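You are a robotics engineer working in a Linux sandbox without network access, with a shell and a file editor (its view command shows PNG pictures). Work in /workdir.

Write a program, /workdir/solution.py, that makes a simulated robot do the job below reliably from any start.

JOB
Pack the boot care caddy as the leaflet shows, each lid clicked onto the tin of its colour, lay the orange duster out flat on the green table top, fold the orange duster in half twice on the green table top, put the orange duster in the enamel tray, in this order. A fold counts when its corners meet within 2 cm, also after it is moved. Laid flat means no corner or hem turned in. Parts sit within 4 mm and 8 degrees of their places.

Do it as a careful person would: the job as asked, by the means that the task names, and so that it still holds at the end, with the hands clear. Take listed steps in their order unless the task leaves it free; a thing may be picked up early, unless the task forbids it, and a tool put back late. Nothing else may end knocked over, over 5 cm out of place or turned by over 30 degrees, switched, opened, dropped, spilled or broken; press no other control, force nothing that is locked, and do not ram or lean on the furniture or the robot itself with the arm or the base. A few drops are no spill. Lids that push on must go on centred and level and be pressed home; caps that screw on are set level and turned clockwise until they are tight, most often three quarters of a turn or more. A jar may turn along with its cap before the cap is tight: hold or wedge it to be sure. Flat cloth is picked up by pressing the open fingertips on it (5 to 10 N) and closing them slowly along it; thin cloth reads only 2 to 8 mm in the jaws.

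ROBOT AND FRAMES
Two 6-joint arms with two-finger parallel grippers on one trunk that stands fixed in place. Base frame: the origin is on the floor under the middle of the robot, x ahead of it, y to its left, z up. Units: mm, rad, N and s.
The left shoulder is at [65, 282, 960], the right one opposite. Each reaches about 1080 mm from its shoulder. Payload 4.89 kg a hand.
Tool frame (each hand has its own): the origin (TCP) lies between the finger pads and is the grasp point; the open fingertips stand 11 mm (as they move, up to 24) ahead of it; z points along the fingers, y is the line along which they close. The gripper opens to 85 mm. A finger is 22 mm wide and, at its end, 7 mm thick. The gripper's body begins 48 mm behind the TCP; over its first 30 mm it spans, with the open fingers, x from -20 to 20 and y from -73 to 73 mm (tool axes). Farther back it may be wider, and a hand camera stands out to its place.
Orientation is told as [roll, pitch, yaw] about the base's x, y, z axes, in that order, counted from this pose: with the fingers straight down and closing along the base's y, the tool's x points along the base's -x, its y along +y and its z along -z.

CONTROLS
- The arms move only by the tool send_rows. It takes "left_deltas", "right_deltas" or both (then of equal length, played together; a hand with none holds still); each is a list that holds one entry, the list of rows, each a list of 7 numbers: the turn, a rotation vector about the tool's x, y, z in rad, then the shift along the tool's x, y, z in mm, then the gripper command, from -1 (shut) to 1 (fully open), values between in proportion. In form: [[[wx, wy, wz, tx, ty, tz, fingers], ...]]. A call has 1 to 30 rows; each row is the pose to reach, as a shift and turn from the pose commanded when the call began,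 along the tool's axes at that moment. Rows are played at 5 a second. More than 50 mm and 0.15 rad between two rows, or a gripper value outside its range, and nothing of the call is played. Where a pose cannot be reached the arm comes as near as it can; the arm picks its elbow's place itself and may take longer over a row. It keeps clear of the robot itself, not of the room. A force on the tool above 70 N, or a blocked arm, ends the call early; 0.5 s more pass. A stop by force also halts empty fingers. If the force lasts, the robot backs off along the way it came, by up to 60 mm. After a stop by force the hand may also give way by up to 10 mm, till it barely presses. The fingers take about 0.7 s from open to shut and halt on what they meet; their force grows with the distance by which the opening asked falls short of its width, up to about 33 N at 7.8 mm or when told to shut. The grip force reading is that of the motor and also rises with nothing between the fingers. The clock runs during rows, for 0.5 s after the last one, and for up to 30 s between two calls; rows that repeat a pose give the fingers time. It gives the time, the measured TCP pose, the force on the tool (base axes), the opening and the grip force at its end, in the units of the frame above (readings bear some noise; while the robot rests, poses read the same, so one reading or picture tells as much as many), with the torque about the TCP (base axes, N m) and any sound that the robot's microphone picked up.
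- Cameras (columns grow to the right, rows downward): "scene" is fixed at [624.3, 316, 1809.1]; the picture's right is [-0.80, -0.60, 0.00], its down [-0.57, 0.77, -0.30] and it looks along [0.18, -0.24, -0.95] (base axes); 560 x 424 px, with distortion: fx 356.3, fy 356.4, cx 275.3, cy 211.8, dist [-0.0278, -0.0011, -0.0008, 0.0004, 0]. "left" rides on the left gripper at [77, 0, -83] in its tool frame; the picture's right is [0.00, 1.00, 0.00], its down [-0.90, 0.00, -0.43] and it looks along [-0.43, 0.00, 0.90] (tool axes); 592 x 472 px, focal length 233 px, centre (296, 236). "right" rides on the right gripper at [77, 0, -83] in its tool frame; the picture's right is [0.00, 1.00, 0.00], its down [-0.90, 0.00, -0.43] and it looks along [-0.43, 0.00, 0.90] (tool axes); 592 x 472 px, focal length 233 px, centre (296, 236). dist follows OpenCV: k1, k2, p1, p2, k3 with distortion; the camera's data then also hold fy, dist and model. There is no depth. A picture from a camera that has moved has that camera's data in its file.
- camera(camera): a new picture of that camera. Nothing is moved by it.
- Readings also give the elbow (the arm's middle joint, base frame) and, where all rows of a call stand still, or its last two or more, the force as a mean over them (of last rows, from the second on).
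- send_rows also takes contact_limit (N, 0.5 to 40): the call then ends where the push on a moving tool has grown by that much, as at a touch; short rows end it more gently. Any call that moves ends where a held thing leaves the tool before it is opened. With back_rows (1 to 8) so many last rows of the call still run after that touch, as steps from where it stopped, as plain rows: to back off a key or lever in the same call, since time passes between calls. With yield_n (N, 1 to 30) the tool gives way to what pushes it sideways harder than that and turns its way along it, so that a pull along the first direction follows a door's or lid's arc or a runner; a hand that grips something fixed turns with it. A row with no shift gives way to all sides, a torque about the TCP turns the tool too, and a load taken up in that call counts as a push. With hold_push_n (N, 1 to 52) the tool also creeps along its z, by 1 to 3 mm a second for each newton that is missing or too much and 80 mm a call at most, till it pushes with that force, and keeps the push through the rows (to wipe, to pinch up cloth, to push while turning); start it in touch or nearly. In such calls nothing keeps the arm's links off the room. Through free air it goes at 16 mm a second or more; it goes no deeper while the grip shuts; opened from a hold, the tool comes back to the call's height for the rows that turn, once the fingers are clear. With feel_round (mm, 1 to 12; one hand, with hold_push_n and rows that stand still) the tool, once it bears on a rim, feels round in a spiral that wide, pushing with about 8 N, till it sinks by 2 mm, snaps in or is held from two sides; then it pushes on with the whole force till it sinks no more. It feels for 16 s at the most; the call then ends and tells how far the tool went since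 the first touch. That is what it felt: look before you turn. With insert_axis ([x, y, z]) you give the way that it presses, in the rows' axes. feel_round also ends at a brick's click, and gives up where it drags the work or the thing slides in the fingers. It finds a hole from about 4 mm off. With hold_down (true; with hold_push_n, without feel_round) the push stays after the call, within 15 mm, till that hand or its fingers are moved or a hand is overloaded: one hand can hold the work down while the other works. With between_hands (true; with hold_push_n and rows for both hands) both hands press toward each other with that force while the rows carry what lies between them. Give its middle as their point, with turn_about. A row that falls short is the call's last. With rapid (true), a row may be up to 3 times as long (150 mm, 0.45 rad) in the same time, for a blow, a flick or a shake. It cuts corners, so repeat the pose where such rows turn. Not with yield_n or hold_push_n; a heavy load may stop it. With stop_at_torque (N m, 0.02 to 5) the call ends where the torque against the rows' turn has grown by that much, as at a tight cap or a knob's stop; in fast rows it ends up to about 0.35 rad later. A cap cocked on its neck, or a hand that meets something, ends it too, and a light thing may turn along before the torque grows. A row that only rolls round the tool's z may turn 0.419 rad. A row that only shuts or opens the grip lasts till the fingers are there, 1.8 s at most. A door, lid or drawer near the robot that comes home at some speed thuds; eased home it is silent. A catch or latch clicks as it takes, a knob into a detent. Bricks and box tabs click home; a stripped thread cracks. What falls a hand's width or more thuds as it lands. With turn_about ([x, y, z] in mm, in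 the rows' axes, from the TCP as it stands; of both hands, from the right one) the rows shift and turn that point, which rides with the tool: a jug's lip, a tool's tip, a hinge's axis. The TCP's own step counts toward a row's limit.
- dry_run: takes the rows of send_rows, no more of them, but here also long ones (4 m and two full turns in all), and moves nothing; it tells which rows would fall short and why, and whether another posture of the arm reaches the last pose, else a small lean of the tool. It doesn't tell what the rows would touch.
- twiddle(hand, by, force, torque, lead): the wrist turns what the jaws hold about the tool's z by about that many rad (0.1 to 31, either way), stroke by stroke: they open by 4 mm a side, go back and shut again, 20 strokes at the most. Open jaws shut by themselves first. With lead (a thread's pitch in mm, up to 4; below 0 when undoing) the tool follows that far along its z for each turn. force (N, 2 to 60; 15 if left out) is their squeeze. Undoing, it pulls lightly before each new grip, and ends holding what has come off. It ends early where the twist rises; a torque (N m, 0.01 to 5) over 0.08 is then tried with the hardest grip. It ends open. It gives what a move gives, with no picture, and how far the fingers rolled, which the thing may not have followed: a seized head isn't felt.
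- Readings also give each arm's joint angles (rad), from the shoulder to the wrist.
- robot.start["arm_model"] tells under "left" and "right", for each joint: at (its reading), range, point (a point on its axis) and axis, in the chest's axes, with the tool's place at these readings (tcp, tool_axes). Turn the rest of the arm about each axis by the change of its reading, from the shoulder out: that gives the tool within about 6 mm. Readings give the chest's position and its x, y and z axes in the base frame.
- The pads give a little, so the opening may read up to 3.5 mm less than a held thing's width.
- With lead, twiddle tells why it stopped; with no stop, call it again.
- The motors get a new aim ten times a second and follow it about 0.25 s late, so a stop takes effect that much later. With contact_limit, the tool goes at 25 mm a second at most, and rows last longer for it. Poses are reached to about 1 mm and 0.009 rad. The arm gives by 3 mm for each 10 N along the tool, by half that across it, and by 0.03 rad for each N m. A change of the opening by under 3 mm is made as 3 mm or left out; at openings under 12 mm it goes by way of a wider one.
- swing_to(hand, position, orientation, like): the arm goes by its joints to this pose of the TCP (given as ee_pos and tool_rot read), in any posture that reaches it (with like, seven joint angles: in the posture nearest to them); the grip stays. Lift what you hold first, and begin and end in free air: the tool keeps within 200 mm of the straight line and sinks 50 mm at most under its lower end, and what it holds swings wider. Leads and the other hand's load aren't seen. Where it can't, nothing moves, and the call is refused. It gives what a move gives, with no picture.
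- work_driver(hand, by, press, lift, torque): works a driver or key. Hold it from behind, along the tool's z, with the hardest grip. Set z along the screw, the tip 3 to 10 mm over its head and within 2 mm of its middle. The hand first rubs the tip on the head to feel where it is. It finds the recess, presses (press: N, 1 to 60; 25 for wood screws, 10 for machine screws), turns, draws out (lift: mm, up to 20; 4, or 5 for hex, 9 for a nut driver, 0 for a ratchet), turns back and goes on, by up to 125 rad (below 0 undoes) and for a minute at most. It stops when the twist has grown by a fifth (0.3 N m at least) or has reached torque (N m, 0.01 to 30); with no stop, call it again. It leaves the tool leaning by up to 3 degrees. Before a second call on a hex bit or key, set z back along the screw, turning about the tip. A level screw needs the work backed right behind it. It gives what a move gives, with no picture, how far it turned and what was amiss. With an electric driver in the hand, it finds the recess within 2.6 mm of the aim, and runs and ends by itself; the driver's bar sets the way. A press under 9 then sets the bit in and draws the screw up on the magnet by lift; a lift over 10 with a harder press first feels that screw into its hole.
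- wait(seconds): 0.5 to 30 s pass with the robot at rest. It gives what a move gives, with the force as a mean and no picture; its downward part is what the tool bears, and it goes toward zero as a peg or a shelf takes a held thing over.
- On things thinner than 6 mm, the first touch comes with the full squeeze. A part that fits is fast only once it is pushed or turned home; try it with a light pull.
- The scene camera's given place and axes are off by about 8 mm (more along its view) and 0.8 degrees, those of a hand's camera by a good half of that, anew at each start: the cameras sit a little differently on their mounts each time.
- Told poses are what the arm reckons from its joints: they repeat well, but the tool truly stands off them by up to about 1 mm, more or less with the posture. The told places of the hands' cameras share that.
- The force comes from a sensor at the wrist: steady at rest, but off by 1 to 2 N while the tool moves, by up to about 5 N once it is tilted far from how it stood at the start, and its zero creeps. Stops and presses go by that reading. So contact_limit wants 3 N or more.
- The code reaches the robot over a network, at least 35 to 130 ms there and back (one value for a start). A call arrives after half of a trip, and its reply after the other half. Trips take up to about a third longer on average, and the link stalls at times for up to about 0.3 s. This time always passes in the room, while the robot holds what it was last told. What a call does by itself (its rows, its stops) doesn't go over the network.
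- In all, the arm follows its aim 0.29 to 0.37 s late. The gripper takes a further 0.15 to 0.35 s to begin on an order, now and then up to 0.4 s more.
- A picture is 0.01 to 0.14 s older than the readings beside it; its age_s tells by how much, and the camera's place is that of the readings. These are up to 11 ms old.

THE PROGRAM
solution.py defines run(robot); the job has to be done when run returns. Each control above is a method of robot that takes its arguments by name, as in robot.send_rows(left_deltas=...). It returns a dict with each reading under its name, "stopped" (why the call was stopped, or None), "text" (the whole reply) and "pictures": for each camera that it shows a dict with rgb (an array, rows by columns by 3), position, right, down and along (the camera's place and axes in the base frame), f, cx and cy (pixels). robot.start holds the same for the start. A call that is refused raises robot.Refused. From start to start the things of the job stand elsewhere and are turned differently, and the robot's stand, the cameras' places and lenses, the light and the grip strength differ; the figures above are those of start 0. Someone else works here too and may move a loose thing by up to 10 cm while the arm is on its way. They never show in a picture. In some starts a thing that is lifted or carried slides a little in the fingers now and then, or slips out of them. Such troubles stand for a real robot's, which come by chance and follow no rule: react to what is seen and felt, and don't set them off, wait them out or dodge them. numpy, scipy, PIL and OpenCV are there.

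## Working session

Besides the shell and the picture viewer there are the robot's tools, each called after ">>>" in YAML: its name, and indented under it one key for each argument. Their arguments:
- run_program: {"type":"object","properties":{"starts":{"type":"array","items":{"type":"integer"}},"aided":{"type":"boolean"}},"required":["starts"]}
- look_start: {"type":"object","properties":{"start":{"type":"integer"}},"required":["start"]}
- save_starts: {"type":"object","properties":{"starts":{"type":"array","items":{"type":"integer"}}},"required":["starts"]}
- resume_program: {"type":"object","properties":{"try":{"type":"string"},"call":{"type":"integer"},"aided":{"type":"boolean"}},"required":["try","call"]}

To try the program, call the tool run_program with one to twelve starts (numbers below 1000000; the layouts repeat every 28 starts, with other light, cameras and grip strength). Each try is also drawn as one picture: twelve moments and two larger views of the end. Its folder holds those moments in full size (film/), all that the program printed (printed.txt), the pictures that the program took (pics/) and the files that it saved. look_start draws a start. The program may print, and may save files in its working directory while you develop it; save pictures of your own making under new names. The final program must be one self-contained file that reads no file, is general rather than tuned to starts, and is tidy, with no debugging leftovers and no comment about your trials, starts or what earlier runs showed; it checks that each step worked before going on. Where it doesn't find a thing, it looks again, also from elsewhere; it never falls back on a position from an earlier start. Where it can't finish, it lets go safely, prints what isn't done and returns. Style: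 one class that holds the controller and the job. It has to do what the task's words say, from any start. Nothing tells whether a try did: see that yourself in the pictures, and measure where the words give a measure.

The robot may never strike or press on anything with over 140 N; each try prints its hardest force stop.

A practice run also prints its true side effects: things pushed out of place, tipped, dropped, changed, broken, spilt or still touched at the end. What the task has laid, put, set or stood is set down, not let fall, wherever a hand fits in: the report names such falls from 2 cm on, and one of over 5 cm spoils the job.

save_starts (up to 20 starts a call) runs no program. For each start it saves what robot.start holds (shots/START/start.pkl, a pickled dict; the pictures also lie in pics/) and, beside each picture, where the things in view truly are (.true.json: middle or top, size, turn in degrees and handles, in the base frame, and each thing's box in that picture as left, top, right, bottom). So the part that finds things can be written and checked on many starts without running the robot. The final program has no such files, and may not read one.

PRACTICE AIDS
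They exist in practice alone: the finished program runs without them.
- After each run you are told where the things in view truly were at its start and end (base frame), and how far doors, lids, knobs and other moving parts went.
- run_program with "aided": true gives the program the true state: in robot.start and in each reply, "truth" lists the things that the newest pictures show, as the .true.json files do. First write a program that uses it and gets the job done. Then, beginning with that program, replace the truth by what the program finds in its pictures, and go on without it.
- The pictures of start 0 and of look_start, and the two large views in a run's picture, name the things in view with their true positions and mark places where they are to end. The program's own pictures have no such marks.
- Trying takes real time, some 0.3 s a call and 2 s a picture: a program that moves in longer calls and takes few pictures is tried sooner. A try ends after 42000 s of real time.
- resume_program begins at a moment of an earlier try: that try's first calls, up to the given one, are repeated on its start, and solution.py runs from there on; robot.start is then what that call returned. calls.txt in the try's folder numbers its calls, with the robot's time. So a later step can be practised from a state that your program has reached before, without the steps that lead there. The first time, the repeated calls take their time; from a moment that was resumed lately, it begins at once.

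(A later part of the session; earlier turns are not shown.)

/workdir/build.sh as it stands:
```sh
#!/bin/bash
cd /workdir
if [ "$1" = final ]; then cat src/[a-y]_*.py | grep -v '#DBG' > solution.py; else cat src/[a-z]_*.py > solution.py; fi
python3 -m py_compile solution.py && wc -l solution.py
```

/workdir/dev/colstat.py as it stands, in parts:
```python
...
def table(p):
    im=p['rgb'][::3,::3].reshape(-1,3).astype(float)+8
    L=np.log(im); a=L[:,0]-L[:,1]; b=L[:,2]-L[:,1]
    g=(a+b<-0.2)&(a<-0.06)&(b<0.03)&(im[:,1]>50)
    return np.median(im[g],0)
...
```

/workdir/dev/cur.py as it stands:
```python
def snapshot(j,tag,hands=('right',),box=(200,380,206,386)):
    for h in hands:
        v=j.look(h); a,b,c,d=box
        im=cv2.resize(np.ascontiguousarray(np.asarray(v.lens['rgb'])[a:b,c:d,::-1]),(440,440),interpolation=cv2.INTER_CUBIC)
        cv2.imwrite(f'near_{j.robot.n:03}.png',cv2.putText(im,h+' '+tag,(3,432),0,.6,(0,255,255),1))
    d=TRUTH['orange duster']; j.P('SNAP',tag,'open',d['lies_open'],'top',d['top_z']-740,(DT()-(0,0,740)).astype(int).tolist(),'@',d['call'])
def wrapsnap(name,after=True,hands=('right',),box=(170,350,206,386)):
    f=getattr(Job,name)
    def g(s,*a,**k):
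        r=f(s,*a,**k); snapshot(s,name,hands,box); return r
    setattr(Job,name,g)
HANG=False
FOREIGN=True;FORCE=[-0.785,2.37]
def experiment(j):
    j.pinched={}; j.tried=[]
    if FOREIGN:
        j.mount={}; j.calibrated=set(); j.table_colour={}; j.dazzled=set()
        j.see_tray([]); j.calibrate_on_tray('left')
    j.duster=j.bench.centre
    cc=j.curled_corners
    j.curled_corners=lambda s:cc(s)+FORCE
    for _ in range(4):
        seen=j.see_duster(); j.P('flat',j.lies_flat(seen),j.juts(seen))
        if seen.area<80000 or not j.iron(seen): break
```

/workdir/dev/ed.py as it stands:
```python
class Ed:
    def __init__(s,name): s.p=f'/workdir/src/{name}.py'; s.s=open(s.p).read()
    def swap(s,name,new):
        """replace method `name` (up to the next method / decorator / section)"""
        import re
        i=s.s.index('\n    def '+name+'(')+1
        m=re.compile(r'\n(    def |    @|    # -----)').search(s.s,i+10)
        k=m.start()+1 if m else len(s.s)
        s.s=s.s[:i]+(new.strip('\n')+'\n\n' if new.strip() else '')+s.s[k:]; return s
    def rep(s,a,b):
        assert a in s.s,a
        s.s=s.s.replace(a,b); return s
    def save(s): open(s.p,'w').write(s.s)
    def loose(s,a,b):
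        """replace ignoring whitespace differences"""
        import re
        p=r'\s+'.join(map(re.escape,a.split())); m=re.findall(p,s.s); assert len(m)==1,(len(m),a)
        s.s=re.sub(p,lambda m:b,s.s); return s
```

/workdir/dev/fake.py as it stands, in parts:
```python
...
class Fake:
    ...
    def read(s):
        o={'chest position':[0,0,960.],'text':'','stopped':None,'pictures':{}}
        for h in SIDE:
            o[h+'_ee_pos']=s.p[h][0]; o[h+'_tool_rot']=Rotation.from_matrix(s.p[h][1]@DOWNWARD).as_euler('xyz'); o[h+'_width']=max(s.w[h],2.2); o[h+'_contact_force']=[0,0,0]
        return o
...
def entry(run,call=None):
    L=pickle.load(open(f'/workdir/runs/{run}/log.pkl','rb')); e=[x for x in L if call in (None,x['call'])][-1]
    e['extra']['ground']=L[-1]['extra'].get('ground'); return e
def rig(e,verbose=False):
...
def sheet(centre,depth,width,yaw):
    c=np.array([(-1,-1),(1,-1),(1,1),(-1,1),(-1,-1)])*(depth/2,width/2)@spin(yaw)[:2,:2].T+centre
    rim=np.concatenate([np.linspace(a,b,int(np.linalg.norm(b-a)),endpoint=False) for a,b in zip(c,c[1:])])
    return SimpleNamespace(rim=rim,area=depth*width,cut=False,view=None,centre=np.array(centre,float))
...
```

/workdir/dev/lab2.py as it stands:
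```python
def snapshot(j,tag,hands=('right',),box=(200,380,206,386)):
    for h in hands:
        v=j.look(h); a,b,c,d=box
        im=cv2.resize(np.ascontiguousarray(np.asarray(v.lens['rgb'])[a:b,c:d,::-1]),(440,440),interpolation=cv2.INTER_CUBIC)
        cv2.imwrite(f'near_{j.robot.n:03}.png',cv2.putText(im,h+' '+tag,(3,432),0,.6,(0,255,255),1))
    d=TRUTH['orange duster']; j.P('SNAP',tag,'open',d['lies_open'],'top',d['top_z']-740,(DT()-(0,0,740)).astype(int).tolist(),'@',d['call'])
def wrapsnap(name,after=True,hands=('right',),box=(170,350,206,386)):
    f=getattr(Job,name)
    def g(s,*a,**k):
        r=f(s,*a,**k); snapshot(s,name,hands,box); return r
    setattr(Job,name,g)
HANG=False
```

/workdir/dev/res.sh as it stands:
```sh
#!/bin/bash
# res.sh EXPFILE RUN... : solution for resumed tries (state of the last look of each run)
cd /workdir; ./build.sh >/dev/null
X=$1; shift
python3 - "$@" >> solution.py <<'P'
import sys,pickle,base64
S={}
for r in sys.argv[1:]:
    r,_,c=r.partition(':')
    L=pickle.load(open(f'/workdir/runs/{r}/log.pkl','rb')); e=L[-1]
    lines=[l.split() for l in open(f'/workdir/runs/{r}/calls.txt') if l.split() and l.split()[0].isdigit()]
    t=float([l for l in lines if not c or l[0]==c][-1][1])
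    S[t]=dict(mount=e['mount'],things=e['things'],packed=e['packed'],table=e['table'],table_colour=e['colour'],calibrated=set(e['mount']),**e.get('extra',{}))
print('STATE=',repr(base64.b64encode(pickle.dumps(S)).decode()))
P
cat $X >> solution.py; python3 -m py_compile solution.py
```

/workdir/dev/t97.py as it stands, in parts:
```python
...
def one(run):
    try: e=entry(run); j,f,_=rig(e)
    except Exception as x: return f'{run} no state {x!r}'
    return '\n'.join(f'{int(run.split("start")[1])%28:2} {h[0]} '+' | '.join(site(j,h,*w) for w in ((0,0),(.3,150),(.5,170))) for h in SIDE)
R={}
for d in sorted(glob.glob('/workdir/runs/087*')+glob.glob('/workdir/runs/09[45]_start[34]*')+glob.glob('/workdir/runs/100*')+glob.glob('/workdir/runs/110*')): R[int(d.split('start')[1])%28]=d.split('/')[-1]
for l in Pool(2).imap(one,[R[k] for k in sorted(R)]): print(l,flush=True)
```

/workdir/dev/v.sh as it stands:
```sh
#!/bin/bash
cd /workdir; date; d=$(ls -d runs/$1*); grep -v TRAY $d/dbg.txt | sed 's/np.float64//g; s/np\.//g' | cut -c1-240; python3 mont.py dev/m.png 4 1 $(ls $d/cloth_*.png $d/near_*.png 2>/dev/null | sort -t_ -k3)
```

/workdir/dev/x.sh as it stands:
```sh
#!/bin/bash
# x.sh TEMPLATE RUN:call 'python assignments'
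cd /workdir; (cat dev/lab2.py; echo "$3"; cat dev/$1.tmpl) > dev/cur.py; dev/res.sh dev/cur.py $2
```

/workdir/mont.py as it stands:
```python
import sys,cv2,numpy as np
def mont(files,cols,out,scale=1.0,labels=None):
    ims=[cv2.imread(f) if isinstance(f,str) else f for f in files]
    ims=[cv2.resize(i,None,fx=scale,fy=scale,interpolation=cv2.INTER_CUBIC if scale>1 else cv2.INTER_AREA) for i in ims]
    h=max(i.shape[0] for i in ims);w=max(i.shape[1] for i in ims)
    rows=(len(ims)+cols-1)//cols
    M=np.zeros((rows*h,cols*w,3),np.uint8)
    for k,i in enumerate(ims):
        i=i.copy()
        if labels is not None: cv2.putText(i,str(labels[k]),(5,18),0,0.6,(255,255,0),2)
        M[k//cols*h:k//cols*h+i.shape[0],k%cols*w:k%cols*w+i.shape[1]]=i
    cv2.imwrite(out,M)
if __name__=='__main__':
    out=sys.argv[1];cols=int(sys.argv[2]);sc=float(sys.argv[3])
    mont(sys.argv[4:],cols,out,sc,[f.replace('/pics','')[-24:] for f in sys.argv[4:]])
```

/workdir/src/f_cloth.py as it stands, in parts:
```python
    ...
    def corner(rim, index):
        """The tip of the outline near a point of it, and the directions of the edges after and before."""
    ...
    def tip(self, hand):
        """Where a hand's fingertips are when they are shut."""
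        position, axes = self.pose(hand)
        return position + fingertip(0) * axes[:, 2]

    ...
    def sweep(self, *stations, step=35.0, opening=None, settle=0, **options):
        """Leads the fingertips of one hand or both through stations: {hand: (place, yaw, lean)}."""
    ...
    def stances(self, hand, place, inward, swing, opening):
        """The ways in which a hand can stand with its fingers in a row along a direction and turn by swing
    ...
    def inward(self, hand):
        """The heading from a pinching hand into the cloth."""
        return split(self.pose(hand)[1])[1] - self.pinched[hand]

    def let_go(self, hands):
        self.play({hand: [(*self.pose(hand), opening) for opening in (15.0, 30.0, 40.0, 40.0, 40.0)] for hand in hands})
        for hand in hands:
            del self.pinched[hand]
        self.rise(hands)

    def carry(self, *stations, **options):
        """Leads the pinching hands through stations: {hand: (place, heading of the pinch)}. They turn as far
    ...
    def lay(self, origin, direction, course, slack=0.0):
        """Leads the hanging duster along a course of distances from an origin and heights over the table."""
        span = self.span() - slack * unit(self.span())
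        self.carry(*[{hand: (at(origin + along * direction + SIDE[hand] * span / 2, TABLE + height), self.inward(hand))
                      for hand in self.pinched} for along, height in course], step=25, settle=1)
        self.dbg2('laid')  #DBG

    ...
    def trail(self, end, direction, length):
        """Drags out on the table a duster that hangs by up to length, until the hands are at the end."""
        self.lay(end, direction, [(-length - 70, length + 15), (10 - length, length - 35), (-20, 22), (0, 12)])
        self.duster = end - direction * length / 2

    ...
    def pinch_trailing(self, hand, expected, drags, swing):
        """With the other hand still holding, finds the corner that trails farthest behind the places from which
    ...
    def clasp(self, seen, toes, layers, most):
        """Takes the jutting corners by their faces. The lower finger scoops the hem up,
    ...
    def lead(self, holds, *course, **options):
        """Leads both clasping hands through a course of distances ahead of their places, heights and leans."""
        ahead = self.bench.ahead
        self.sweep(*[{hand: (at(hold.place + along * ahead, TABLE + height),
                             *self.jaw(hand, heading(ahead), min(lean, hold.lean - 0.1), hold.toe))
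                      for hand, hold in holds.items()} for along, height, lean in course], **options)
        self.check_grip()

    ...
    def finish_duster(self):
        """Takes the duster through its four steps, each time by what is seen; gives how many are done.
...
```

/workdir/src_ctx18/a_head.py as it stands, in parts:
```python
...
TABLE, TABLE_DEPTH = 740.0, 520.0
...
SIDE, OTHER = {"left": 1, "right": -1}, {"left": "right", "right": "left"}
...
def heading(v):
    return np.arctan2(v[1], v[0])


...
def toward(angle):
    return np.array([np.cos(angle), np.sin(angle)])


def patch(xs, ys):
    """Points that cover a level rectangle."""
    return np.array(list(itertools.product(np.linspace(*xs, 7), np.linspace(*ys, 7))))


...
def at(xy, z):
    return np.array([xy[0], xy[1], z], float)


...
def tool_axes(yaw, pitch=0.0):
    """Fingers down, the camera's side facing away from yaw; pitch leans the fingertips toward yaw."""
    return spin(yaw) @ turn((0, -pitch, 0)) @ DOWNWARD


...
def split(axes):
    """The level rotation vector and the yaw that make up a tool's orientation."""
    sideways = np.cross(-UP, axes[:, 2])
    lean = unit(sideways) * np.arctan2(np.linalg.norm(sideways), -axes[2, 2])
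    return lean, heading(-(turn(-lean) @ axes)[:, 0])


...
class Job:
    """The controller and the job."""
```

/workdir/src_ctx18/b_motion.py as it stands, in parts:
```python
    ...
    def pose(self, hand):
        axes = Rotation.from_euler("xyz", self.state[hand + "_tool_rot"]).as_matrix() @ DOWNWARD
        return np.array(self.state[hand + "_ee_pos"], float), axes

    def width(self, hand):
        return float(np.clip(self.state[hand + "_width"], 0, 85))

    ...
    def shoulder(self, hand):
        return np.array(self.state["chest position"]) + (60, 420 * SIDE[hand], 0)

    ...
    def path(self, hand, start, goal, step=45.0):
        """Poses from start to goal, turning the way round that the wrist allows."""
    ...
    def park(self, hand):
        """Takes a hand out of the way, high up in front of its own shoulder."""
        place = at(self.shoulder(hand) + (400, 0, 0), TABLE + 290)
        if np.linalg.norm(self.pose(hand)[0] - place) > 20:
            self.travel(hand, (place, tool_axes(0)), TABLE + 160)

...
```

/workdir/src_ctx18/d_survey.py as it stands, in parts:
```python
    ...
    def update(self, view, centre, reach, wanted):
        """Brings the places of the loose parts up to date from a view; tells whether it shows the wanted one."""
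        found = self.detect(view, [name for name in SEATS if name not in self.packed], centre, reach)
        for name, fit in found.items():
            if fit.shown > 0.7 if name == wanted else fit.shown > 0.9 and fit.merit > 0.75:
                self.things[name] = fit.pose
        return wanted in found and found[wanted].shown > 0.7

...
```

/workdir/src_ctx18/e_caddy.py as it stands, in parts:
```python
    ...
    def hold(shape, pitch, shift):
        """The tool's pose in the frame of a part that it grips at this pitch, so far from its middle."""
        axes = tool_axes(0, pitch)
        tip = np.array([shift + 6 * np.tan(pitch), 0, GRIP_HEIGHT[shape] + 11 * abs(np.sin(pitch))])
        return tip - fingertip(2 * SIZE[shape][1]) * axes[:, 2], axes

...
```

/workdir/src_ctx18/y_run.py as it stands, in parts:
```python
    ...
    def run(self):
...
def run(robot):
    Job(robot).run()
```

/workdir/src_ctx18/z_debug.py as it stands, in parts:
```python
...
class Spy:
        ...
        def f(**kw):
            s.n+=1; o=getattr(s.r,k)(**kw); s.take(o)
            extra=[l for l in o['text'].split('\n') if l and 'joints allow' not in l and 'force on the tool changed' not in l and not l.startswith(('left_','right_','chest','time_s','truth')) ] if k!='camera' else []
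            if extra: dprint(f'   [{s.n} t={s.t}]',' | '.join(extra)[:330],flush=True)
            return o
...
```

```bash
cd /workdir && cp -r src src_ctx19 && cat > /tmp/e.py <<'E'
import sys; sys.path.insert(0,'/workdir/dev')
from ed import Ed
e=Ed('f_cloth')
e.rep('''    def site(self, lying, passing, hands, facing):
        """The best origin and heading for a lay, whose points must lie on the bare table or pass clear of things
        or be reached by a hand. It should head so far round from straight away from the robot."""''',
'''    def inland(self, places):
        """How far places lie behind the table's front edge."""
        return (places - self.bench.edge) @ self.bench.ahead

    def site(self, lying, passing, hands, facing):
        """The best origin and heading for a lay, whose points must lie on the bare table or pass clear of things
        or be reached by a hand. It should head so far round from straight away from the robot,
        and end well away from the table's edge."""''')
e.rep('''            cost = 25 * askew ** 2
''','''            cost = 25 * askew ** 2 + 0.3 * np.maximum(150 - self.inland(near - 100 * toward(yaw)), 0)
''')
e.rep('''        return [hold for hold in holds
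                if self.stances(hand, *hold[:2], 0.0, 46) and (hold[0] - self.bench.edge) @ self.bench.ahead > 30]''',
'''        return [hold for hold in holds if self.stances(hand, *hold[:2], 0.0, 46) and self.inland(hold[0]) > 30]''')
e.rep('''        if np.linalg.norm(corner.tip - expected) > 50:
''','''        if self.inland(corner.tip + 40 * corner.inward) < 12:
            raise RuntimeError("the duster's corner hangs over the edge")
        if np.linalg.norm(corner.tip - expected) > 50:
''')
e.rep('''                or min((spots - self.bench.edge) @ self.bench.ahead) < 20):''','''                or self.inland(spots).min() < 20):''')
e.rep('np.sum((seen.rim - self.bench.edge) @ self.bench.ahead < 0) > 120','np.sum(self.inland(seen.rim) < 0) > 120')
e.rep('return ((seen.rim - self.bench.edge) @ self.bench.ahead).min() < -5','return self.inland(seen.rim).min() < -5')
e.rep('18 - nearest - (spots - bench.edge) @ bench.ahead, 0','18 - nearest - self.inland(spots), 0')
e.swap('put_down','''
    def put_down(self):
        """Lays down on the bench whatever the hands still hold. After a mishap near the table's edge,
        a duster that hangs from one hand is first drawn up clear of that edge."""
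        for hand in [hand for hand in self.pinched if self.width(hand) < 0.7]:
            self.let_go([hand])
            self.park(hand)
        if not self.pinched:
            return
        edge, ahead, aside = self.bench.edge, self.bench.ahead, self.bench.aside
        middle = np.mean([self.tip(hand) for hand in self.pinched], 0)
        height, self.duster = middle[2] - TABLE, middle[:2]
        exposed = self.misses and self.inland(middle[:2]) < 200
        try:
            if height > 30 or exposed:
                for hand in SIDE.keys() - self.pinched.keys():
                    self.park(hand)
                height = 400 if exposed and len(self.pinched) == 1 else max(height, 70)
                origin = edge + np.clip((middle[:2] - edge) @ aside, -100, 100) * aside
                self.lay(middle[:2], ahead, [(0, height)])
                self.lay(origin, ahead, [(130, height), (200, 15)])
                self.duster = self.bench.centre
        except RuntimeError:
            self.sweep({hand: (at(self.tip(hand), TABLE + 30), *split(self.pose(hand)[1])[::-1])
                        for hand in self.pinched}, contact_limit=5)
        finally:
            self.let_go(list(self.pinched))
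''')
e.save()
E
python3 /tmp/e.py; grep -n "bench.edge) @\|- edge) @ ahead" src/*.py; ./build.sh; ls dev/*.tmpl; cat runs/110_start517/calls.txt | sed -n '288,304p'
```

```text
src/f_cloth.py:201:        return (places - self.bench.edge) @ self.bench.ahead
2692 solution.py
dev/tmp.tmpl
dev/x10.tmpl
dev/x11.tmpl
dev/x12.tmpl
dev/x13.tmpl
dev/x14.tmpl
dev/x15.tmpl
dev/x16.tmpl
dev/x17.tmpl
dev/x18.tmpl
dev/x19.tmpl
dev/x20.tmpl
dev/x21.tmpl
dev/x22.tmpl
dev/x23.tmpl
dev/x24.tmpl
dev/x25.tmpl
dev/x26.tmpl
dev/x27.tmpl
dev/x28.tmpl
dev/x29.tmpl
dev/x30.tmpl
dev/x31.tmpl
dev/x32.tmpl
dev/x33.tmpl
dev/x34.tmpl
dev/x35.tmpl
dev/x36.tmpl
dev/x37.tmpl
dev/x38.tmpl
dev/x9.tmpl
288 573.0 s send_rows
289 573.0 s camera
290 574.7 s send_rows
291 574.8 s camera
292 576.6 s send_rows
293 578.2 s send_rows
294 580.7 s send_rows
295 582.3 s send_rows
296 586.4 s send_rows
297 589.2 s send_rows
298 591.6 s send_rows
299 594.4 s send_rows
300 600.3 s send_rows
301 601.3 s send_rows
302 605.1 s send_rows
303 605.2 s camera
304 607.1 s send_rows
```

```bash
cd /workdir && cat > dev/x39.tmpl <<'E'
def experiment(j):
    global ROUNDS,BUDGET
    BUDGET=9999
    j.pinched={'left':np.pi/2}; j.opening['left']=0.
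    end=np.array([640,340.]); d=toward(np.radians(100))
    try: j.pinch_trailing('right',end-280*d,[end],0.)
    except RuntimeError as x: j.P('RAISED',x); j.misses=1
    next(j.lifts); next(j.lifts)
    ROUNDS=NR
    j.P('DONE',j.finish_duster())
E
dev/x.sh x39 "110_start517:300" 'NR=3'
```

```text
(no output)
```

>>> resume_program:
  try: "110_start517"
  call: 300
  aided: true

```text
start 517: the program ran to its end; ended at 1137 s after 222 calls; force stops 0; side effects: none; picture: runs/111_start517/film.png
truly, at the start (base frame, mm): boot care caddy middle [950.0, 309.0, 753.0], turned 76.0 degrees; black polish tin middle [739.0, 356.0, 757.0], turned -89.0 degrees; red polish tin middle [731.0, 253.0, 757.0], turned -117.0 degrees; green polish tin middle [732.0, 428.0, 757.0], turned 4.0 degrees; black shoe brush middle [810.0, 273.0, 757.0], turned 73.0 degrees; yellow shoe brush middle [824.0, 428.0, 757.0], turned -83.0 degrees; leather oil bottle middle [766.0, 38.0, 777.0], turned -145.0 degrees; black tin lid middle [648.0, 254.0, 746.0], turned 81.0 degrees; red tin lid middle [655.0, 366.0, 746.0], turned -81.0 degrees; green tin lid middle [861.0, 40.0, 746.0], turned -58.0 degrees; orange duster middle [942.0, -294.0, 763.0], its own corners [[988.0, -219.0, 757.0], [1025.0, -271.0, 749.0], [842.0, -317.0, 741.0], [896.0, -195.0, 745.0]], 28% lying open; green table top top [850.0, -210.0, 740.0], turned -90.0 degrees; tray top [727.0, -242.0, 744.0], turned -91.0 degrees; enamel tray middle [727.0, -242.0, 752.0], turned -91.0 degrees
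truly, at the end (base frame, mm): boot care caddy middle [953.0, 308.0, 753.0], turned 77.0 degrees; black polish tin middle [912.0, 224.0, 769.0], turned -60.0 degrees; red polish tin middle [927.0, 289.0, 769.0], turned -111.0 degrees; green polish tin middle [942.0, 356.0, 769.0], turned 0.0 degrees; black shoe brush middle [973.0, 240.0, 769.0], turned 77.0 degrees; yellow shoe brush middle [1001.0, 361.0, 769.0], turned -102.0 degrees; leather oil bottle middle [955.0, 414.0, 789.0], turned -65.0 degrees; black tin lid middle [912.0, 224.0, 783.0], turned 74.0 degrees; red tin lid middle [927.0, 289.0, 783.0], turned -64.0 degrees; green tin lid middle [942.0, 356.0, 783.0], turned -5.0 degrees; orange duster middle [687.0, 67.0, 751.0], its own corners [[822.0, 96.0, 742.0], [624.0, 111.0, 741.0], [645.0, -69.0, 741.0], [646.0, 126.0, 748.0]], 34% lying open; green table top top [850.0, -210.0, 740.0], turned -90.0 degrees; tray top [727.0, -242.0, 744.0], turned -91.0 degrees; enamel tray middle [727.0, -242.0, 752.0], turned -91.0 degrees
```

```bash
cd /workdir && dev/v.sh 111 | grep -v "stance\|pressed\| side " | cut -c1-200
```

```text
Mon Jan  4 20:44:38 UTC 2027
  0 t=600 r=978 give way [ 0. -0.  0.] (True_, (110.0)) (True_, (110.0))
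  3 t=605 r=995 CLOTH area 14901 centre [617.3 274.1] cut False open 0.18 top 768.0 [[671, 201, 741], [569, 263, 547], [530, 268, 546], [606, 266, 751]] @ 3
  3 t=605 r=995 RAISED the duster's corner hangs over the edge
  5 t=613 r=1020 laid left tip [ 638.1  340.9 1139.6] F [-0.8  0.1 -0.4] w 2.4 |
  6 t=619 r=1037 laid left tip [791.3 127.8 754.6] F [-0.4  0.   1.2] w 2.4 |
 10 t=625 r=1053 CLOTH area 13501 centre [729.  133.6] cut False open 0.17 top 818.0 [[798, 135, 741], [701, 168, 741], [723, 104, 741], [777, 69, 741]] @ 10
 10 t=625 r=1053 frame 42.4 113 184 area 15.0 fill 0.648 [105.  84. 126.  99.]  346
 10 t=625 r=1053 ROUND done 0 open 0.17 top 78.0 pairs [ 64.  68.  69.  81. 102. 125.]
 10 t=625 r=1053 steady 197.99074546211017 255.9441842951191
 15 t=637 r=1098 pinched left tip [751.7 117.2 745.7] F [ 0.8 -1.5  6.6] w 7.1 |
 17 t=642 r=1126 site 1.872760355078805 [752 332] 84.92978815737325
 19 t=652 r=1170 laid left tip [752.5 331.3 751.8] F [-1.  -0.9  1.4] w 4.8 |
 19 t=652 r=1170 give way [ 0. -0.  0.] (True_, (110.0)) (True_, (110.0))
 22 t=656 r=1196 CLOTH area 23695 centre [709.2 252. ] cut False open 0.27 top 790.0 [[804, 337, 741], [721, 151, 750], [735, 139, 750], [779, 314, 753]] @ 22
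 22 t=656 r=1196 give way [-3.5  3.5  0. ] (True_, (67.60697322197402)) (True_, (19.39076757651388))
 28 t=670 r=1268 pinched left tip [752.9 331.7 753.2] F [-1.   0.2  3.7] w 4.8 | right tip [666.5 203.5 741.7] F [-1.1 -0.6  3.4] w 2.4 |
 31 t=680 r=1327 laid left tip [851.6  68.1 751.5] F [-0.7  0.5  1.1] w 4.8 | right tip [791.2 -76.1 752.4] F [ 0.   0.3 -0.1] w 2.4 |
 33 t=684 r=1348 give way [ 0. -0.  0.] (True_, (110.0)) (True_, (110.0))
 36 t=689 r=1366 CLOTH area 20846 centre [824.9  25.7] cut True open 0.23 top 786.0 [[901, 90, 743], [746, -49, 747], [783, -106, 741], [877, 42, 741]] @ 36
 36 t=689 r=1366 give way [ 3.5 -3.5  0. ] (True_, (100.0)) (True_, (78.57790737254251))
 42 t=701 r=1432 pinched left tip [870.1  80.1 743.5] F [0.7 1.  3.3] w 8.0 | right tip [790.7 -76.  751.9] F [-0.1 -1.  -0.5] w 2.4 |
 45 t=713 r=1487 laid left tip [764.5 143.7 751.7] F [-0.8 -0.1  0.3] w 8.0 | right tip [866.2  -1.7 752.9] F [ 0.3  0.3 -0.4] w 2.4 |
 47 t=717 r=1506 give way [-1.8  1.8  0. ] (True_, (105.0)) (True_, (99.78567109384906))
 50 t=724 r=1532 CLOTH area 32002 centre [769.4  28.5] cut True open 0.36 top 786.0 [[683, 155, 743], [776, -88, 741], [837, -76, 741], [767, 134, 742]] @ 50
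 50 t=724 r=1532 give way [-5.  0.  0.] (True_, (99.88805312178377)) (True_, (74.10805751059863))
 56 t=736 r=1585 pinched left tip [764.5 143.2 752.5] F [-0.4  0.5  0.9] w 8.0 | right tip [785.4 -30.4 742. ] F [ 0.2 -0.7  3.2] w 2.4 |
 59 t=747 r=1627 laid left tip [863.3  54.2 752. ] F [-0.7  0.5  0.6] w 7.6 | right tip [764.6 -90.2 752. ] F [-0.5  0.7 -0.1] w 2.0 |
 61 t=756 r=1661 give way [ 5. -0.  0.] (True_, (100.0)) (True_, (73.96420697669524))
 64 t=760 r=1679 CLOTH area 39518 centre [744.5  19.9] cut True open 0.46 top 782.0 [[691, 132, 746], [756, -97, 742], [602, 20, 741], [862, 117, 752]] @ 64
 64 t=760 r=1679 give way [ 3.5  3.5 -0. ] (True_, (59.69990271293702)) (True_, (10.699289536704725))
 70 t=773 r=1742 pinched left tip [659.5  12.5 740.8] F [-2.   0.1  3.8] w 0.0 | right tip [764.3 -90.  751.7] F [1.6 0.9 0. ] w 2.0 |
 78 t=788 r=1812 pinched left tip [668.   13.1 740.7] F [-2.7  1.4  6.9] w 7.6 | right tip [764.3 -89.9 751.7] F [1.4 1.  0. ] w 2.0 |
 81 t=799 r=1855 laid left tip [774.3 131.4 752.9] F [-0.5 -0.4  0.8] w 2.8 | right tip [852.9  14.  750.9] F [ 0.4  0.8 -0.1] w 2.0 |
 83 t=803 r=1872 give way [-1.8  1.8  0. ] (True_, (105.0)) (False_, (110.0))
 86 t=808 r=1892 CLOTH area 41690 centre [714.9  43.2] cut True open 0.48 top 780.0 [[678, 69, 741], [830, 4, 756], [770, 127, 742], [573, 67, 736]] @ 86
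 86 t=808 r=1892 TROUBLE the duster's corner hangs over the edge 0 ['finish_duster', 'flatten', 'take_hem', 'pinch_trailing']
 88 t=815 r=1918 laid left tip [ 773.2  130.5 1140.2] F [ 0.  -0.1 -0.4] w 2.8 |
 89 t=820 r=1933 laid left tip [792.6 128.  754.8] F [-0.4 -0.1  0.9] w 2.8 |
 93 t=827 r=1948 CLOTH area 25197 centre [768.5 139.8] cut False open 0.28 top 789.0 [[689, 194, 745], [755, 83, 749], [792, 128, 752], [825, 124, 741]] @ 93
 93 t=827 r=1948 frame -20.6 212 185 area 28.0 fill 0.643 [105. 108. 130.]  381
 93 t=827 r=1948 ROUND done 0 open 0.28 top 49.0 pairs [ 35.  58.  82. 123. 129. 153.]
 93 t=827 r=1948 steady 180.00769492224555 337.33555517895155
 98 t=839 r=1984 pinched left tip [739.4 179.3 742.9] F [-1.6  1.9  6.2] w 4.1 |
100 t=844 r=2010 site 1.872760355078805 [752 332] 84.92978815737325
102 t=854 r=2055 laid left tip [755.9 331.9 752.3] F [-0.2 -0.6  1.8] w 4.1 |
102 t=854 r=2055 give way [ 0. -0.  0.] (True_, (110.0)) (True_, (110.0))
105 t=860 r=2094 CLOTH area 25458 centre [750.8 208.8] cut True open 0.28 top 779.0 [[730, 324, 755], [711, 163, 750], [803, 95, 772], [750, 242, 741]] @ 105
105 t=860 r=2094 give way [-2.5  0.   0. ] (True_, (105.0)) (True_, (89.869935472794))
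111 t=871 r=2151 pinched left tip [756.1 332.  752. ] F [-0.2 -0.3  0.9] w 4.1 | right tip [788.1 138.3 741.5] F [ 0.5 -1.1  2.8] w 0.0 |
119 t=887 r=2229 pinched left tip [756.  332.2 752.2] F [-0.3 -0.3  1.1] w 4.1 | right tip [787.1 146.8 741.8] F [ 0.  -1.5  7.1] w 2.8 |
122 t=899 r=2294 laid left tip [856.2  82.1 751.1] F [-0.7  0.1  3.2] w 4.1 | right tip [782.9 -92.4 751. ] F [-0.6  0.3 -0.8] w 2.8 |
124 t=903 r=2313 give way [ 1.8  1.8 -0. ] (True_, (105.0)) (True_, (84.42781933631301))
127 t=908 r=2332 CLOTH area 32069 centre [775.6  21.2] cut True open 0.38 top 786.0 [[830, 96, 758], [710, 50, 748], [776, -114, 757], [709, 70, 748]] @ 127
127 t=908 r=2332 give way [ 5. -0.  0.] (True_, (57.02876433873874)) (True_, (11.74801851684333))
133 t=921 r=2390 pinched left tip [728.5  31.4 742.3] F [-1.6 -0.3  3.9] w 3.6 | right tip [783.  -91.8 751.2] F [ 1.   0.4 -0.5] w 2.8 |
136 t=931 r=2445 laid left tip [776.2 129.9 754. ] F [-0.6 -0.5  2.8] w 3.2 | right tip [853.3  17.  753.7] F [-0.5 -0.2  0.8] w 2.8 |
138 t=935 r=2461 give way [ 0. -0.  0.] (True_, (110.0)) (True_, (110.0))
141 t=938 r=2477 CLOTH area 28439 centre [749.8  85.2] cut True open 0.34 top 773.0 [[600, 98, 741], [770, 148, 751], [850, -12, 765], [759, 157, 749]] @ 141
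141 t=938 r=2477 give way [ 0.  5. -0.] (True_, (60.10956724183666)) (True_, (-35.80534007775869))
147 t=951 r=2537 pinched left tip [776.8 129.7 753.3] F [-0.2  0.1  0.8] w 3.2 | right tip [654.5  95.5 741.4] F [-1.5  0.6  2.8] w 2.0 |
150 t=962 r=2594 laid left tip [850.2  33.6 753.2] F [-0.8  1.   3.3] w 3.2 | right tip [777.1 -69.1 751.5] F [-0.3  0.6  1. ] w 2.0 |
152 t=966 r=2616 give way [ 0. -0.  0.] (True_, (110.0)) (True_, (110.0))
155 t=970 r=2633 CLOTH area 14970 centre [798.7   1.6] cut True open 0.18 top 793.0 [[746, -60, 747], [820, 41, 771], [720, 35, 741], [812, 35, 768]] @ 155
155 t=970 r=2633 give way [ 5. -0.  0.] (True_, (28.12301589788929)) (True_, (-0.7584564097728475))
161 t=982 r=2705 pinched left tip [796.3  18.  750.3] F [0.6 1.5 5.1] w 7.6 | right tip [777.2 -69.9 752.8] F [0.9 0.4 0.5] w 2.0 |
164 t=993 r=2787 laid left tip [789.8 110.6 754.7] F [-1.3 -0.9  4.3] w 6.9 | right tip [841.   34.7 753.1] F [0.8 0.6 0.1] w 2.0 |
166 t=997 r=2805 give way [-1.8  1.8  0. ] (True_, (105.0)) (True_, (85.94138022603946))
169 t=1003 r=2844 CLOTH area 12858 centre [795.4  64.1] cut True open 0.19 top 797.0 [[803, -20, 741], [807, 124, 770], [740, 75, 741], [805, 121, 777]] @ 169
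169 t=1003 r=2844 give way [-3.5 -3.5  0. ] (True_, (14.262985080688665)) (True_, (-10.436417862589899))
175 t=1023 r=2972 pinched left tip [789.9 110.7 753.9] F [-0.7  0.   3.7] w 6.4 | right tip [825.5  11.  741.6] F [0.4 1.3 3.1] w 3.2 |
178 t=1030 r=3020 taut left tip [ 866.7   81.2 1034.4] F [ 0.  -4.6  0.9] w 6.9 | right tip [ 865.2  -28.7 1034.3] F [-0.4  5.2 -1.2] w 2.4 |
179 t=1035 r=3047 laid left tip [648.1  82.  760.9] F [ 0.7 -3.4  1.9] w 6.9 | right tip [646.9 -26.  761. ] F [-0.1  4.1 -0.9] w 2.4 |
184 t=1044 r=3070 CLOTH area 18629 centre [651.8  35.7] cut False open 0.22 top 808.0 [[616, -74, 741], [661, 94, 770], [734, 87, 744], [662, 95, 787]] @ 184
184 t=1044 r=3070 frame 23.4 175 179 area 20.7 fill 0.593 [107. 112. 125. 113. 116. 123.]  271
184 t=1044 r=3070 ROUND done 0 open 0.22 top 68.0 pairs [ 17.  78.  84. 176. 181. 200.]
184 t=1044 r=3070 steady 66.85640071257103 111.16362951877633
189 t=1057 r=3101 pinched left tip [634.  -26.5 741.2] F [1.2 0.1 6.2] w 4.8 | right tip [ 461.8 -421.  1003.7] F [ 0.3 -0.2 -0.6] w 39.6 |
191 t=1062 r=3126 site 1.872760355078805 [752 332] 84.92978815737325
193 t=1071 r=3169 laid left tip [752.3 331.4 752.1] F [-0.1 -1.3  2.4] w 3.2 | right tip [ 461.8 -421.  1003.6] F [ 0.1 -0.2 -0.8] w 39.6 |
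193 t=1071 r=3169 give way [ 0. -0.  0.] (True_, (110.0)) (True_, (110.0))
196 t=1076 r=3200 CLOTH area 19410 centre [725.4 268.2] cut False open 0.23 top 773.0 [[738, 292, 755], [727, 273, 751], [714, 148, 741], [719, 274, 746]] @ 196
196 t=1076 r=3200 give way [-5.  0.  0.] (True_, (97.53919692465149)) (True_, (58.20425931330365))
202 t=1087 r=3277 pinched left tip [752.6 332.  753. ] F [ 0.2 -0.6  4.8] w 3.2 | right tip [710.6 189.7 741.2] F [ 0.4 -1.7  4. ] w 2.4 |
205 t=1099 r=3338 laid left tip [849.7  64.8 751.5] F [-0.9  0.4  0.1] w 3.2 | right tip [791.3 -73.5 751.2] F [-0.5  0.  -0.1] w 2.4 |
207 t=1103 r=3354 give way [ 2.5 -0.   0. ] (True_, (105.0)) (True_, (99.61598121438979))
210 t=1108 r=3373 CLOTH area 27087 centre [785.3  63.1] cut True open 0.3 top 776.0 [[830, 23, 741], [714, 103, 741], [790, -82, 741], [741, 116, 744]] @ 210
210 t=1108 r=3373 give way [ 5. -0.  0.] (True_, (100.0)) (True_, (85.06290577035907))
216 t=1120 r=3422 pinched left tip [749.2 101.4 741.8] F [-1.5  1.6  4.6] w 2.8 | right tip [792.1 -73.3 752.3] F [ 0.5  0.4 -1. ] w 2.4 |
219 t=1128 r=3452 taut left tip [ 865.8  130.  1035.8] F [-0.2 -3.  -0.1] w 2.8 | right tip [ 867.   -76.5 1034.9] F [-0.2  2.1 -0.6] w 2.4 |
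220 t=1132 r=3476 laid left tip [645.2 127.9 761.6] F [-0.2 -1.9  0.5] w 2.8 | right tip [646.8 -76.6 761.3] F [-0.1  2.  -0.4] w 2.4 |
222 t=1137 r=3488 DONE 0
```

View /workdir/dev/m.png

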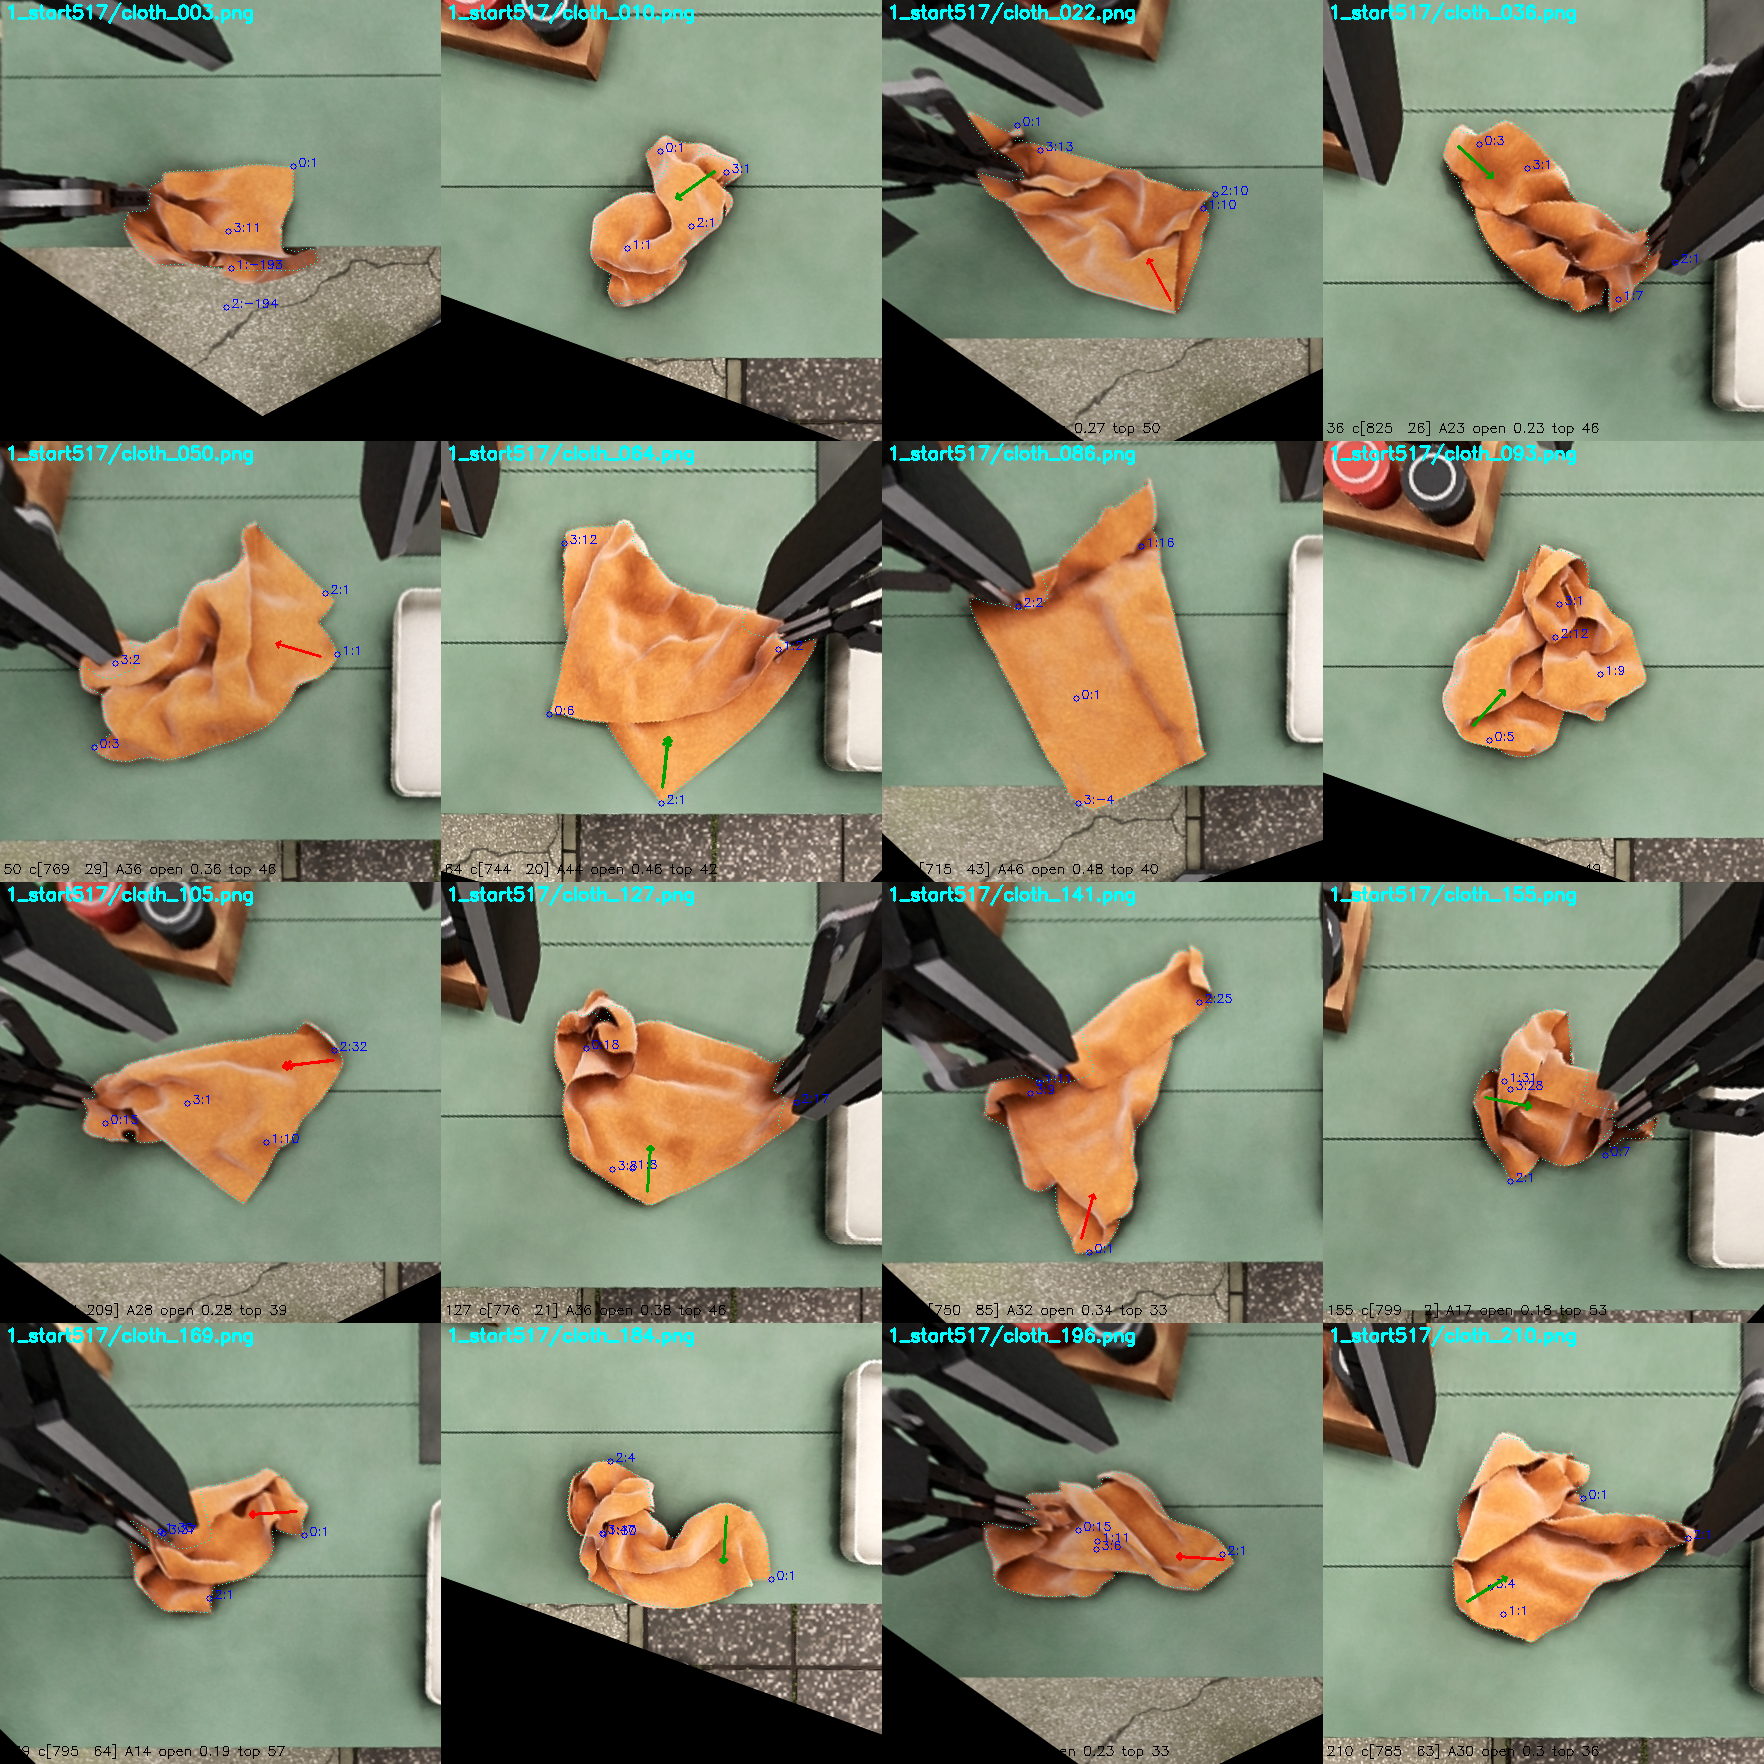

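```bash
cd /workdir && cat > /tmp/e.py <<'E'
import sys; sys.path.insert(0,'/workdir/dev')
from ed import Ed
e=Ed('f_cloth')
e.rep('''        if self.inland(corner.tip + 40 * corner.inward) < 12:
            raise RuntimeError("the duster's corner hangs over the edge")
''','''        insets = [inset for inset in (18, 33, 48, 63) if self.inland(corner.tip + inset * corner.inward) > 0]
        if not insets:
            raise RuntimeError("the duster's corner hangs over the edge")
''')
e.rep("place = corner.tip + (18 + opening / 2) * corner.inward","place = corner.tip + (insets[0] + opening / 2) * corner.inward")
e.rep('''    def give_way(self, hand, place):''','''    def drag_out(self, hand):
        """Drags the duster that hangs from one hand out along the table; gives where and how that ends."""
        end, direction = self.site(patch((-340, -200), (-50, 50)), patch((-440, 30), (-100, 100)),
                                   {hand: [(0, 0), (-400, 0)], OTHER[hand]: [(-280, 0)]}, SIDE[hand] * 1.3)
        self.carry({hand: (at(end - 420 * direction, TABLE + 390), self.inward(hand))}, settle=2)
        self.trail(end, direction, 350)
        return end, direction

    def give_way(self, hand, place):''')
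e.rep('''        end, direction = self.site(patch((-340, -200), (-50, 50)), patch((-440, 30), (-100, 100)),
                                   {older: [(0, 0), (-400, 0)], OTHER[older]: [(-280, 0)]}, SIDE[older] * 1.3)
        self.carry({older: (at(end - 420 * direction, TABLE + 390), self.inward(older))}, settle=2)
        self.trail(end, direction, 350)
''','''        end, direction = self.drag_out(older)
''')
e.swap('put_down','''
    def put_down(self):
        """Lays down on the bench whatever the hands still hold. After a mishap near the table's edge,
        a duster that hangs from one hand is drawn up clear of that edge and dragged out on the table."""
        for hand in [hand for hand in self.pinched if self.width(hand) < 0.7]:
            self.let_go([hand])
            self.park(hand)
        hands = list(self.pinched)
        if not hands:
            return
        edge, ahead, aside = self.bench.edge, self.bench.ahead, self.bench.aside
        middle = np.mean([self.tip(hand) for hand in hands], 0)
        height, self.duster = middle[2] - TABLE, middle[:2]
        exposed = self.misses and self.inland(middle[:2]) < 170
        try:
            if exposed and len(hands) == 1:
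                self.park(OTHER[hands[0]])
                self.lay(middle[:2], ahead, [(0, 400)])
                self.drag_out(hands[0])
            elif exposed or height > 30:
                origin = edge + np.clip((middle[:2] - edge) @ aside, -100, 100) * aside
                self.lay(middle[:2], ahead, [(0, max(height, 70))])
                self.lay(origin, ahead, [(110, max(height, 70)), (200, 15)])
                self.duster = self.bench.centre
        except RuntimeError:
            self.sweep({hand: (at(self.tip(hand), TABLE + 30), *split(self.pose(hand)[1])[::-1]) for hand in hands},
                       contact_limit=5)
        finally:
            self.let_go(hands)
''')
e.save()
E
python3 /tmp/e.py; ./build.sh; cat > dev/t98.py <<'E'
import sys; sys.path.insert(0,'/workdir/dev')
from fake import *
from multiprocessing import Pool
def one(run):
    try: e=entry(run); j,f,_=rig(e)
    except Exception as x: return f'{run} no state {x!r}'
    b=j.bench; a=heading(b.ahead); j.dbg_peek=lambda *a:None; out=[f'{int(run.split("start")[1])%28:2}']
    def home():
        f.p={h:(at(j.shoulder(h)+(400,0,0),TABLE+290),tool_axes(0)) for h in SIDE}; f.w={h:85. for h in SIDE}; j.state.update(f.read()); j.opening=dict(f.w); j.pinched={}
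    for hand in SIDE:
      for stage in (0,1):
        home(); s=sheet(b.edge+122*b.ahead,300,300,a)
        toes={h: np.clip(0.25 - side * b.askew / 4, -.1,.28) for h, side in SIDE.items()}
        holds=j.clasp(s,toes,1,1); j.lead(holds,*[(5, 60, 0.9), (0, 150, 0.4), (-38, 304, 0.1)][:1+2*stage])
        W=j.width; j.width=lambda h:W(h) if h==hand or h not in j.pinched else 0.
        j.misses=1; f.bad=set(); f.gap=1e9; got=[]; lg=Job.let_go
        j.let_go=lambda hs:(got.append(j.inland(j.tip(hs[0])[:2])),lg(j,hs))
        try: j.put_down(); out.append(f'{hand[0]}{stage} at {got[-1]:.0f} g{f.gap:.0f} {sorted(f.bad)[:1] or ""}')
        except Exception as x: out.append('FAIL '+repr(x)[:50])
        del j.width
    return ' | '.join(out)
R={}
for d in sorted(glob.glob('/workdir/runs/087*')+glob.glob('/workdir/runs/09[45]_start[34]*')+glob.glob('/workdir/runs/100*')+glob.glob('/workdir/runs/110*')): R[int(d.split('start')[1])%28]=d.split('/')[-1]
for l in Pool(2).imap(one,[R[k] for k in sorted(R)]): print(l,flush=True)
E
time python3 dev/t98.py
```

```text
2700 solution.py
 0 | l0 at 160 g224  | l1 at 160 g224  | r0 at 218 g87  | r1 at 218 g84 
 1 | l0 at 153 g224  | l1 at 153 g224  | r0 at 196 g169  | r1 at 196 g169 
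 2 | l0 at 158 g224  | l1 at 158 g224  | r0 at 218 g124  | r1 at 218 g122 
 3 | l0 at 142 g224  | l1 at 142 g224  | r0 at 242 g97  | r1 at 242 g94 
 4 | l0 at 160 g224  | l1 at 160 g224  | r0 at 196 g174  | r1 at 196 g174 
 5 | l0 at 130 g224  | l1 at 130 g224  | r0 at 243 g111  | r1 at 243 g108 
 6 | l0 at 158 g224  | l1 at 158 g224  | r0 at 217 g161  | r1 at 217 g161 
 7 | l0 at 158 g224  | l1 at 158 g224  | r0 at 194 g174  | r1 at 194 g174 
 8 | l0 at 162 g224  | l1 at 162 g224  | r0 at 242 g136  | r1 at 242 g136 
 9 | l0 at 168 g224  | l1 at 168 g224  | r0 at 218 g141  | r1 at 218 g140 
10 | l0 at 177 g224  | l1 at 177 g224  | r0 at 218 g175  | r1 at 218 g175 
11 | l0 at 150 g224  | l1 at 150 g224  | r0 at 219 g135  | r1 at 219 g134 
13 | l0 at 161 g224  | l1 at 161 g224  | r0 at 221 g97  | r1 at 221 g94 
14 | l0 at 129 g224  | l1 at 129 g224  | r0 at 242 g86  | r1 at 242 g83 
15 | l0 at 161 g224  | l1 at 161 g224  | r0 at 221 g146  | r1 at 221 g145 
16 | l0 at 378 g116  | l1 at 378 g112  | r0 at 1 g116  | r1 at -42 g85 
18 | l0 at 156 g224  | l1 at 156 g224  | r0 at 190 g144  | r1 at 190 g142 
19 | l0 at 156 g222  | l1 at 156 g222  | r0 at 309 g120  | r1 at 309 g120 
20 | l0 at 169 g224  | l1 at 169 g224  | r0 at 218 g141  | r1 at 218 g140 
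21 | l0 at 169 g224  | l1 at 169 g224  | r0 at 218 g161  | r1 at 218 g161 
094_start414 no state AttributeError("'NoneType' object has no attribute 'centre'")
23 | l0 at 149 g224  | l1 at 149 g224  | r0 at 217 g141  | r1 at 217 g140 
24 | l0 at 169 g224  | l1 at 169 g224  | r0 at 223 g158  | r1 at 223 g158 
25 | l0 at 158 g224  | l1 at 158 g224  | r0 at 191 g172  | r1 at 191 g172 
26 | l0 at 372 g125  | l1 at 372 g120  | r0 at 1 g126  | r1 at -42 g92 
27 | l0 at 148 g224  | l1 at 148 g224  | r0 at 176 g205  | r1 at 176 g205 
real	1m29.418s
user	2m43.951s
sys	0m6.202s
```

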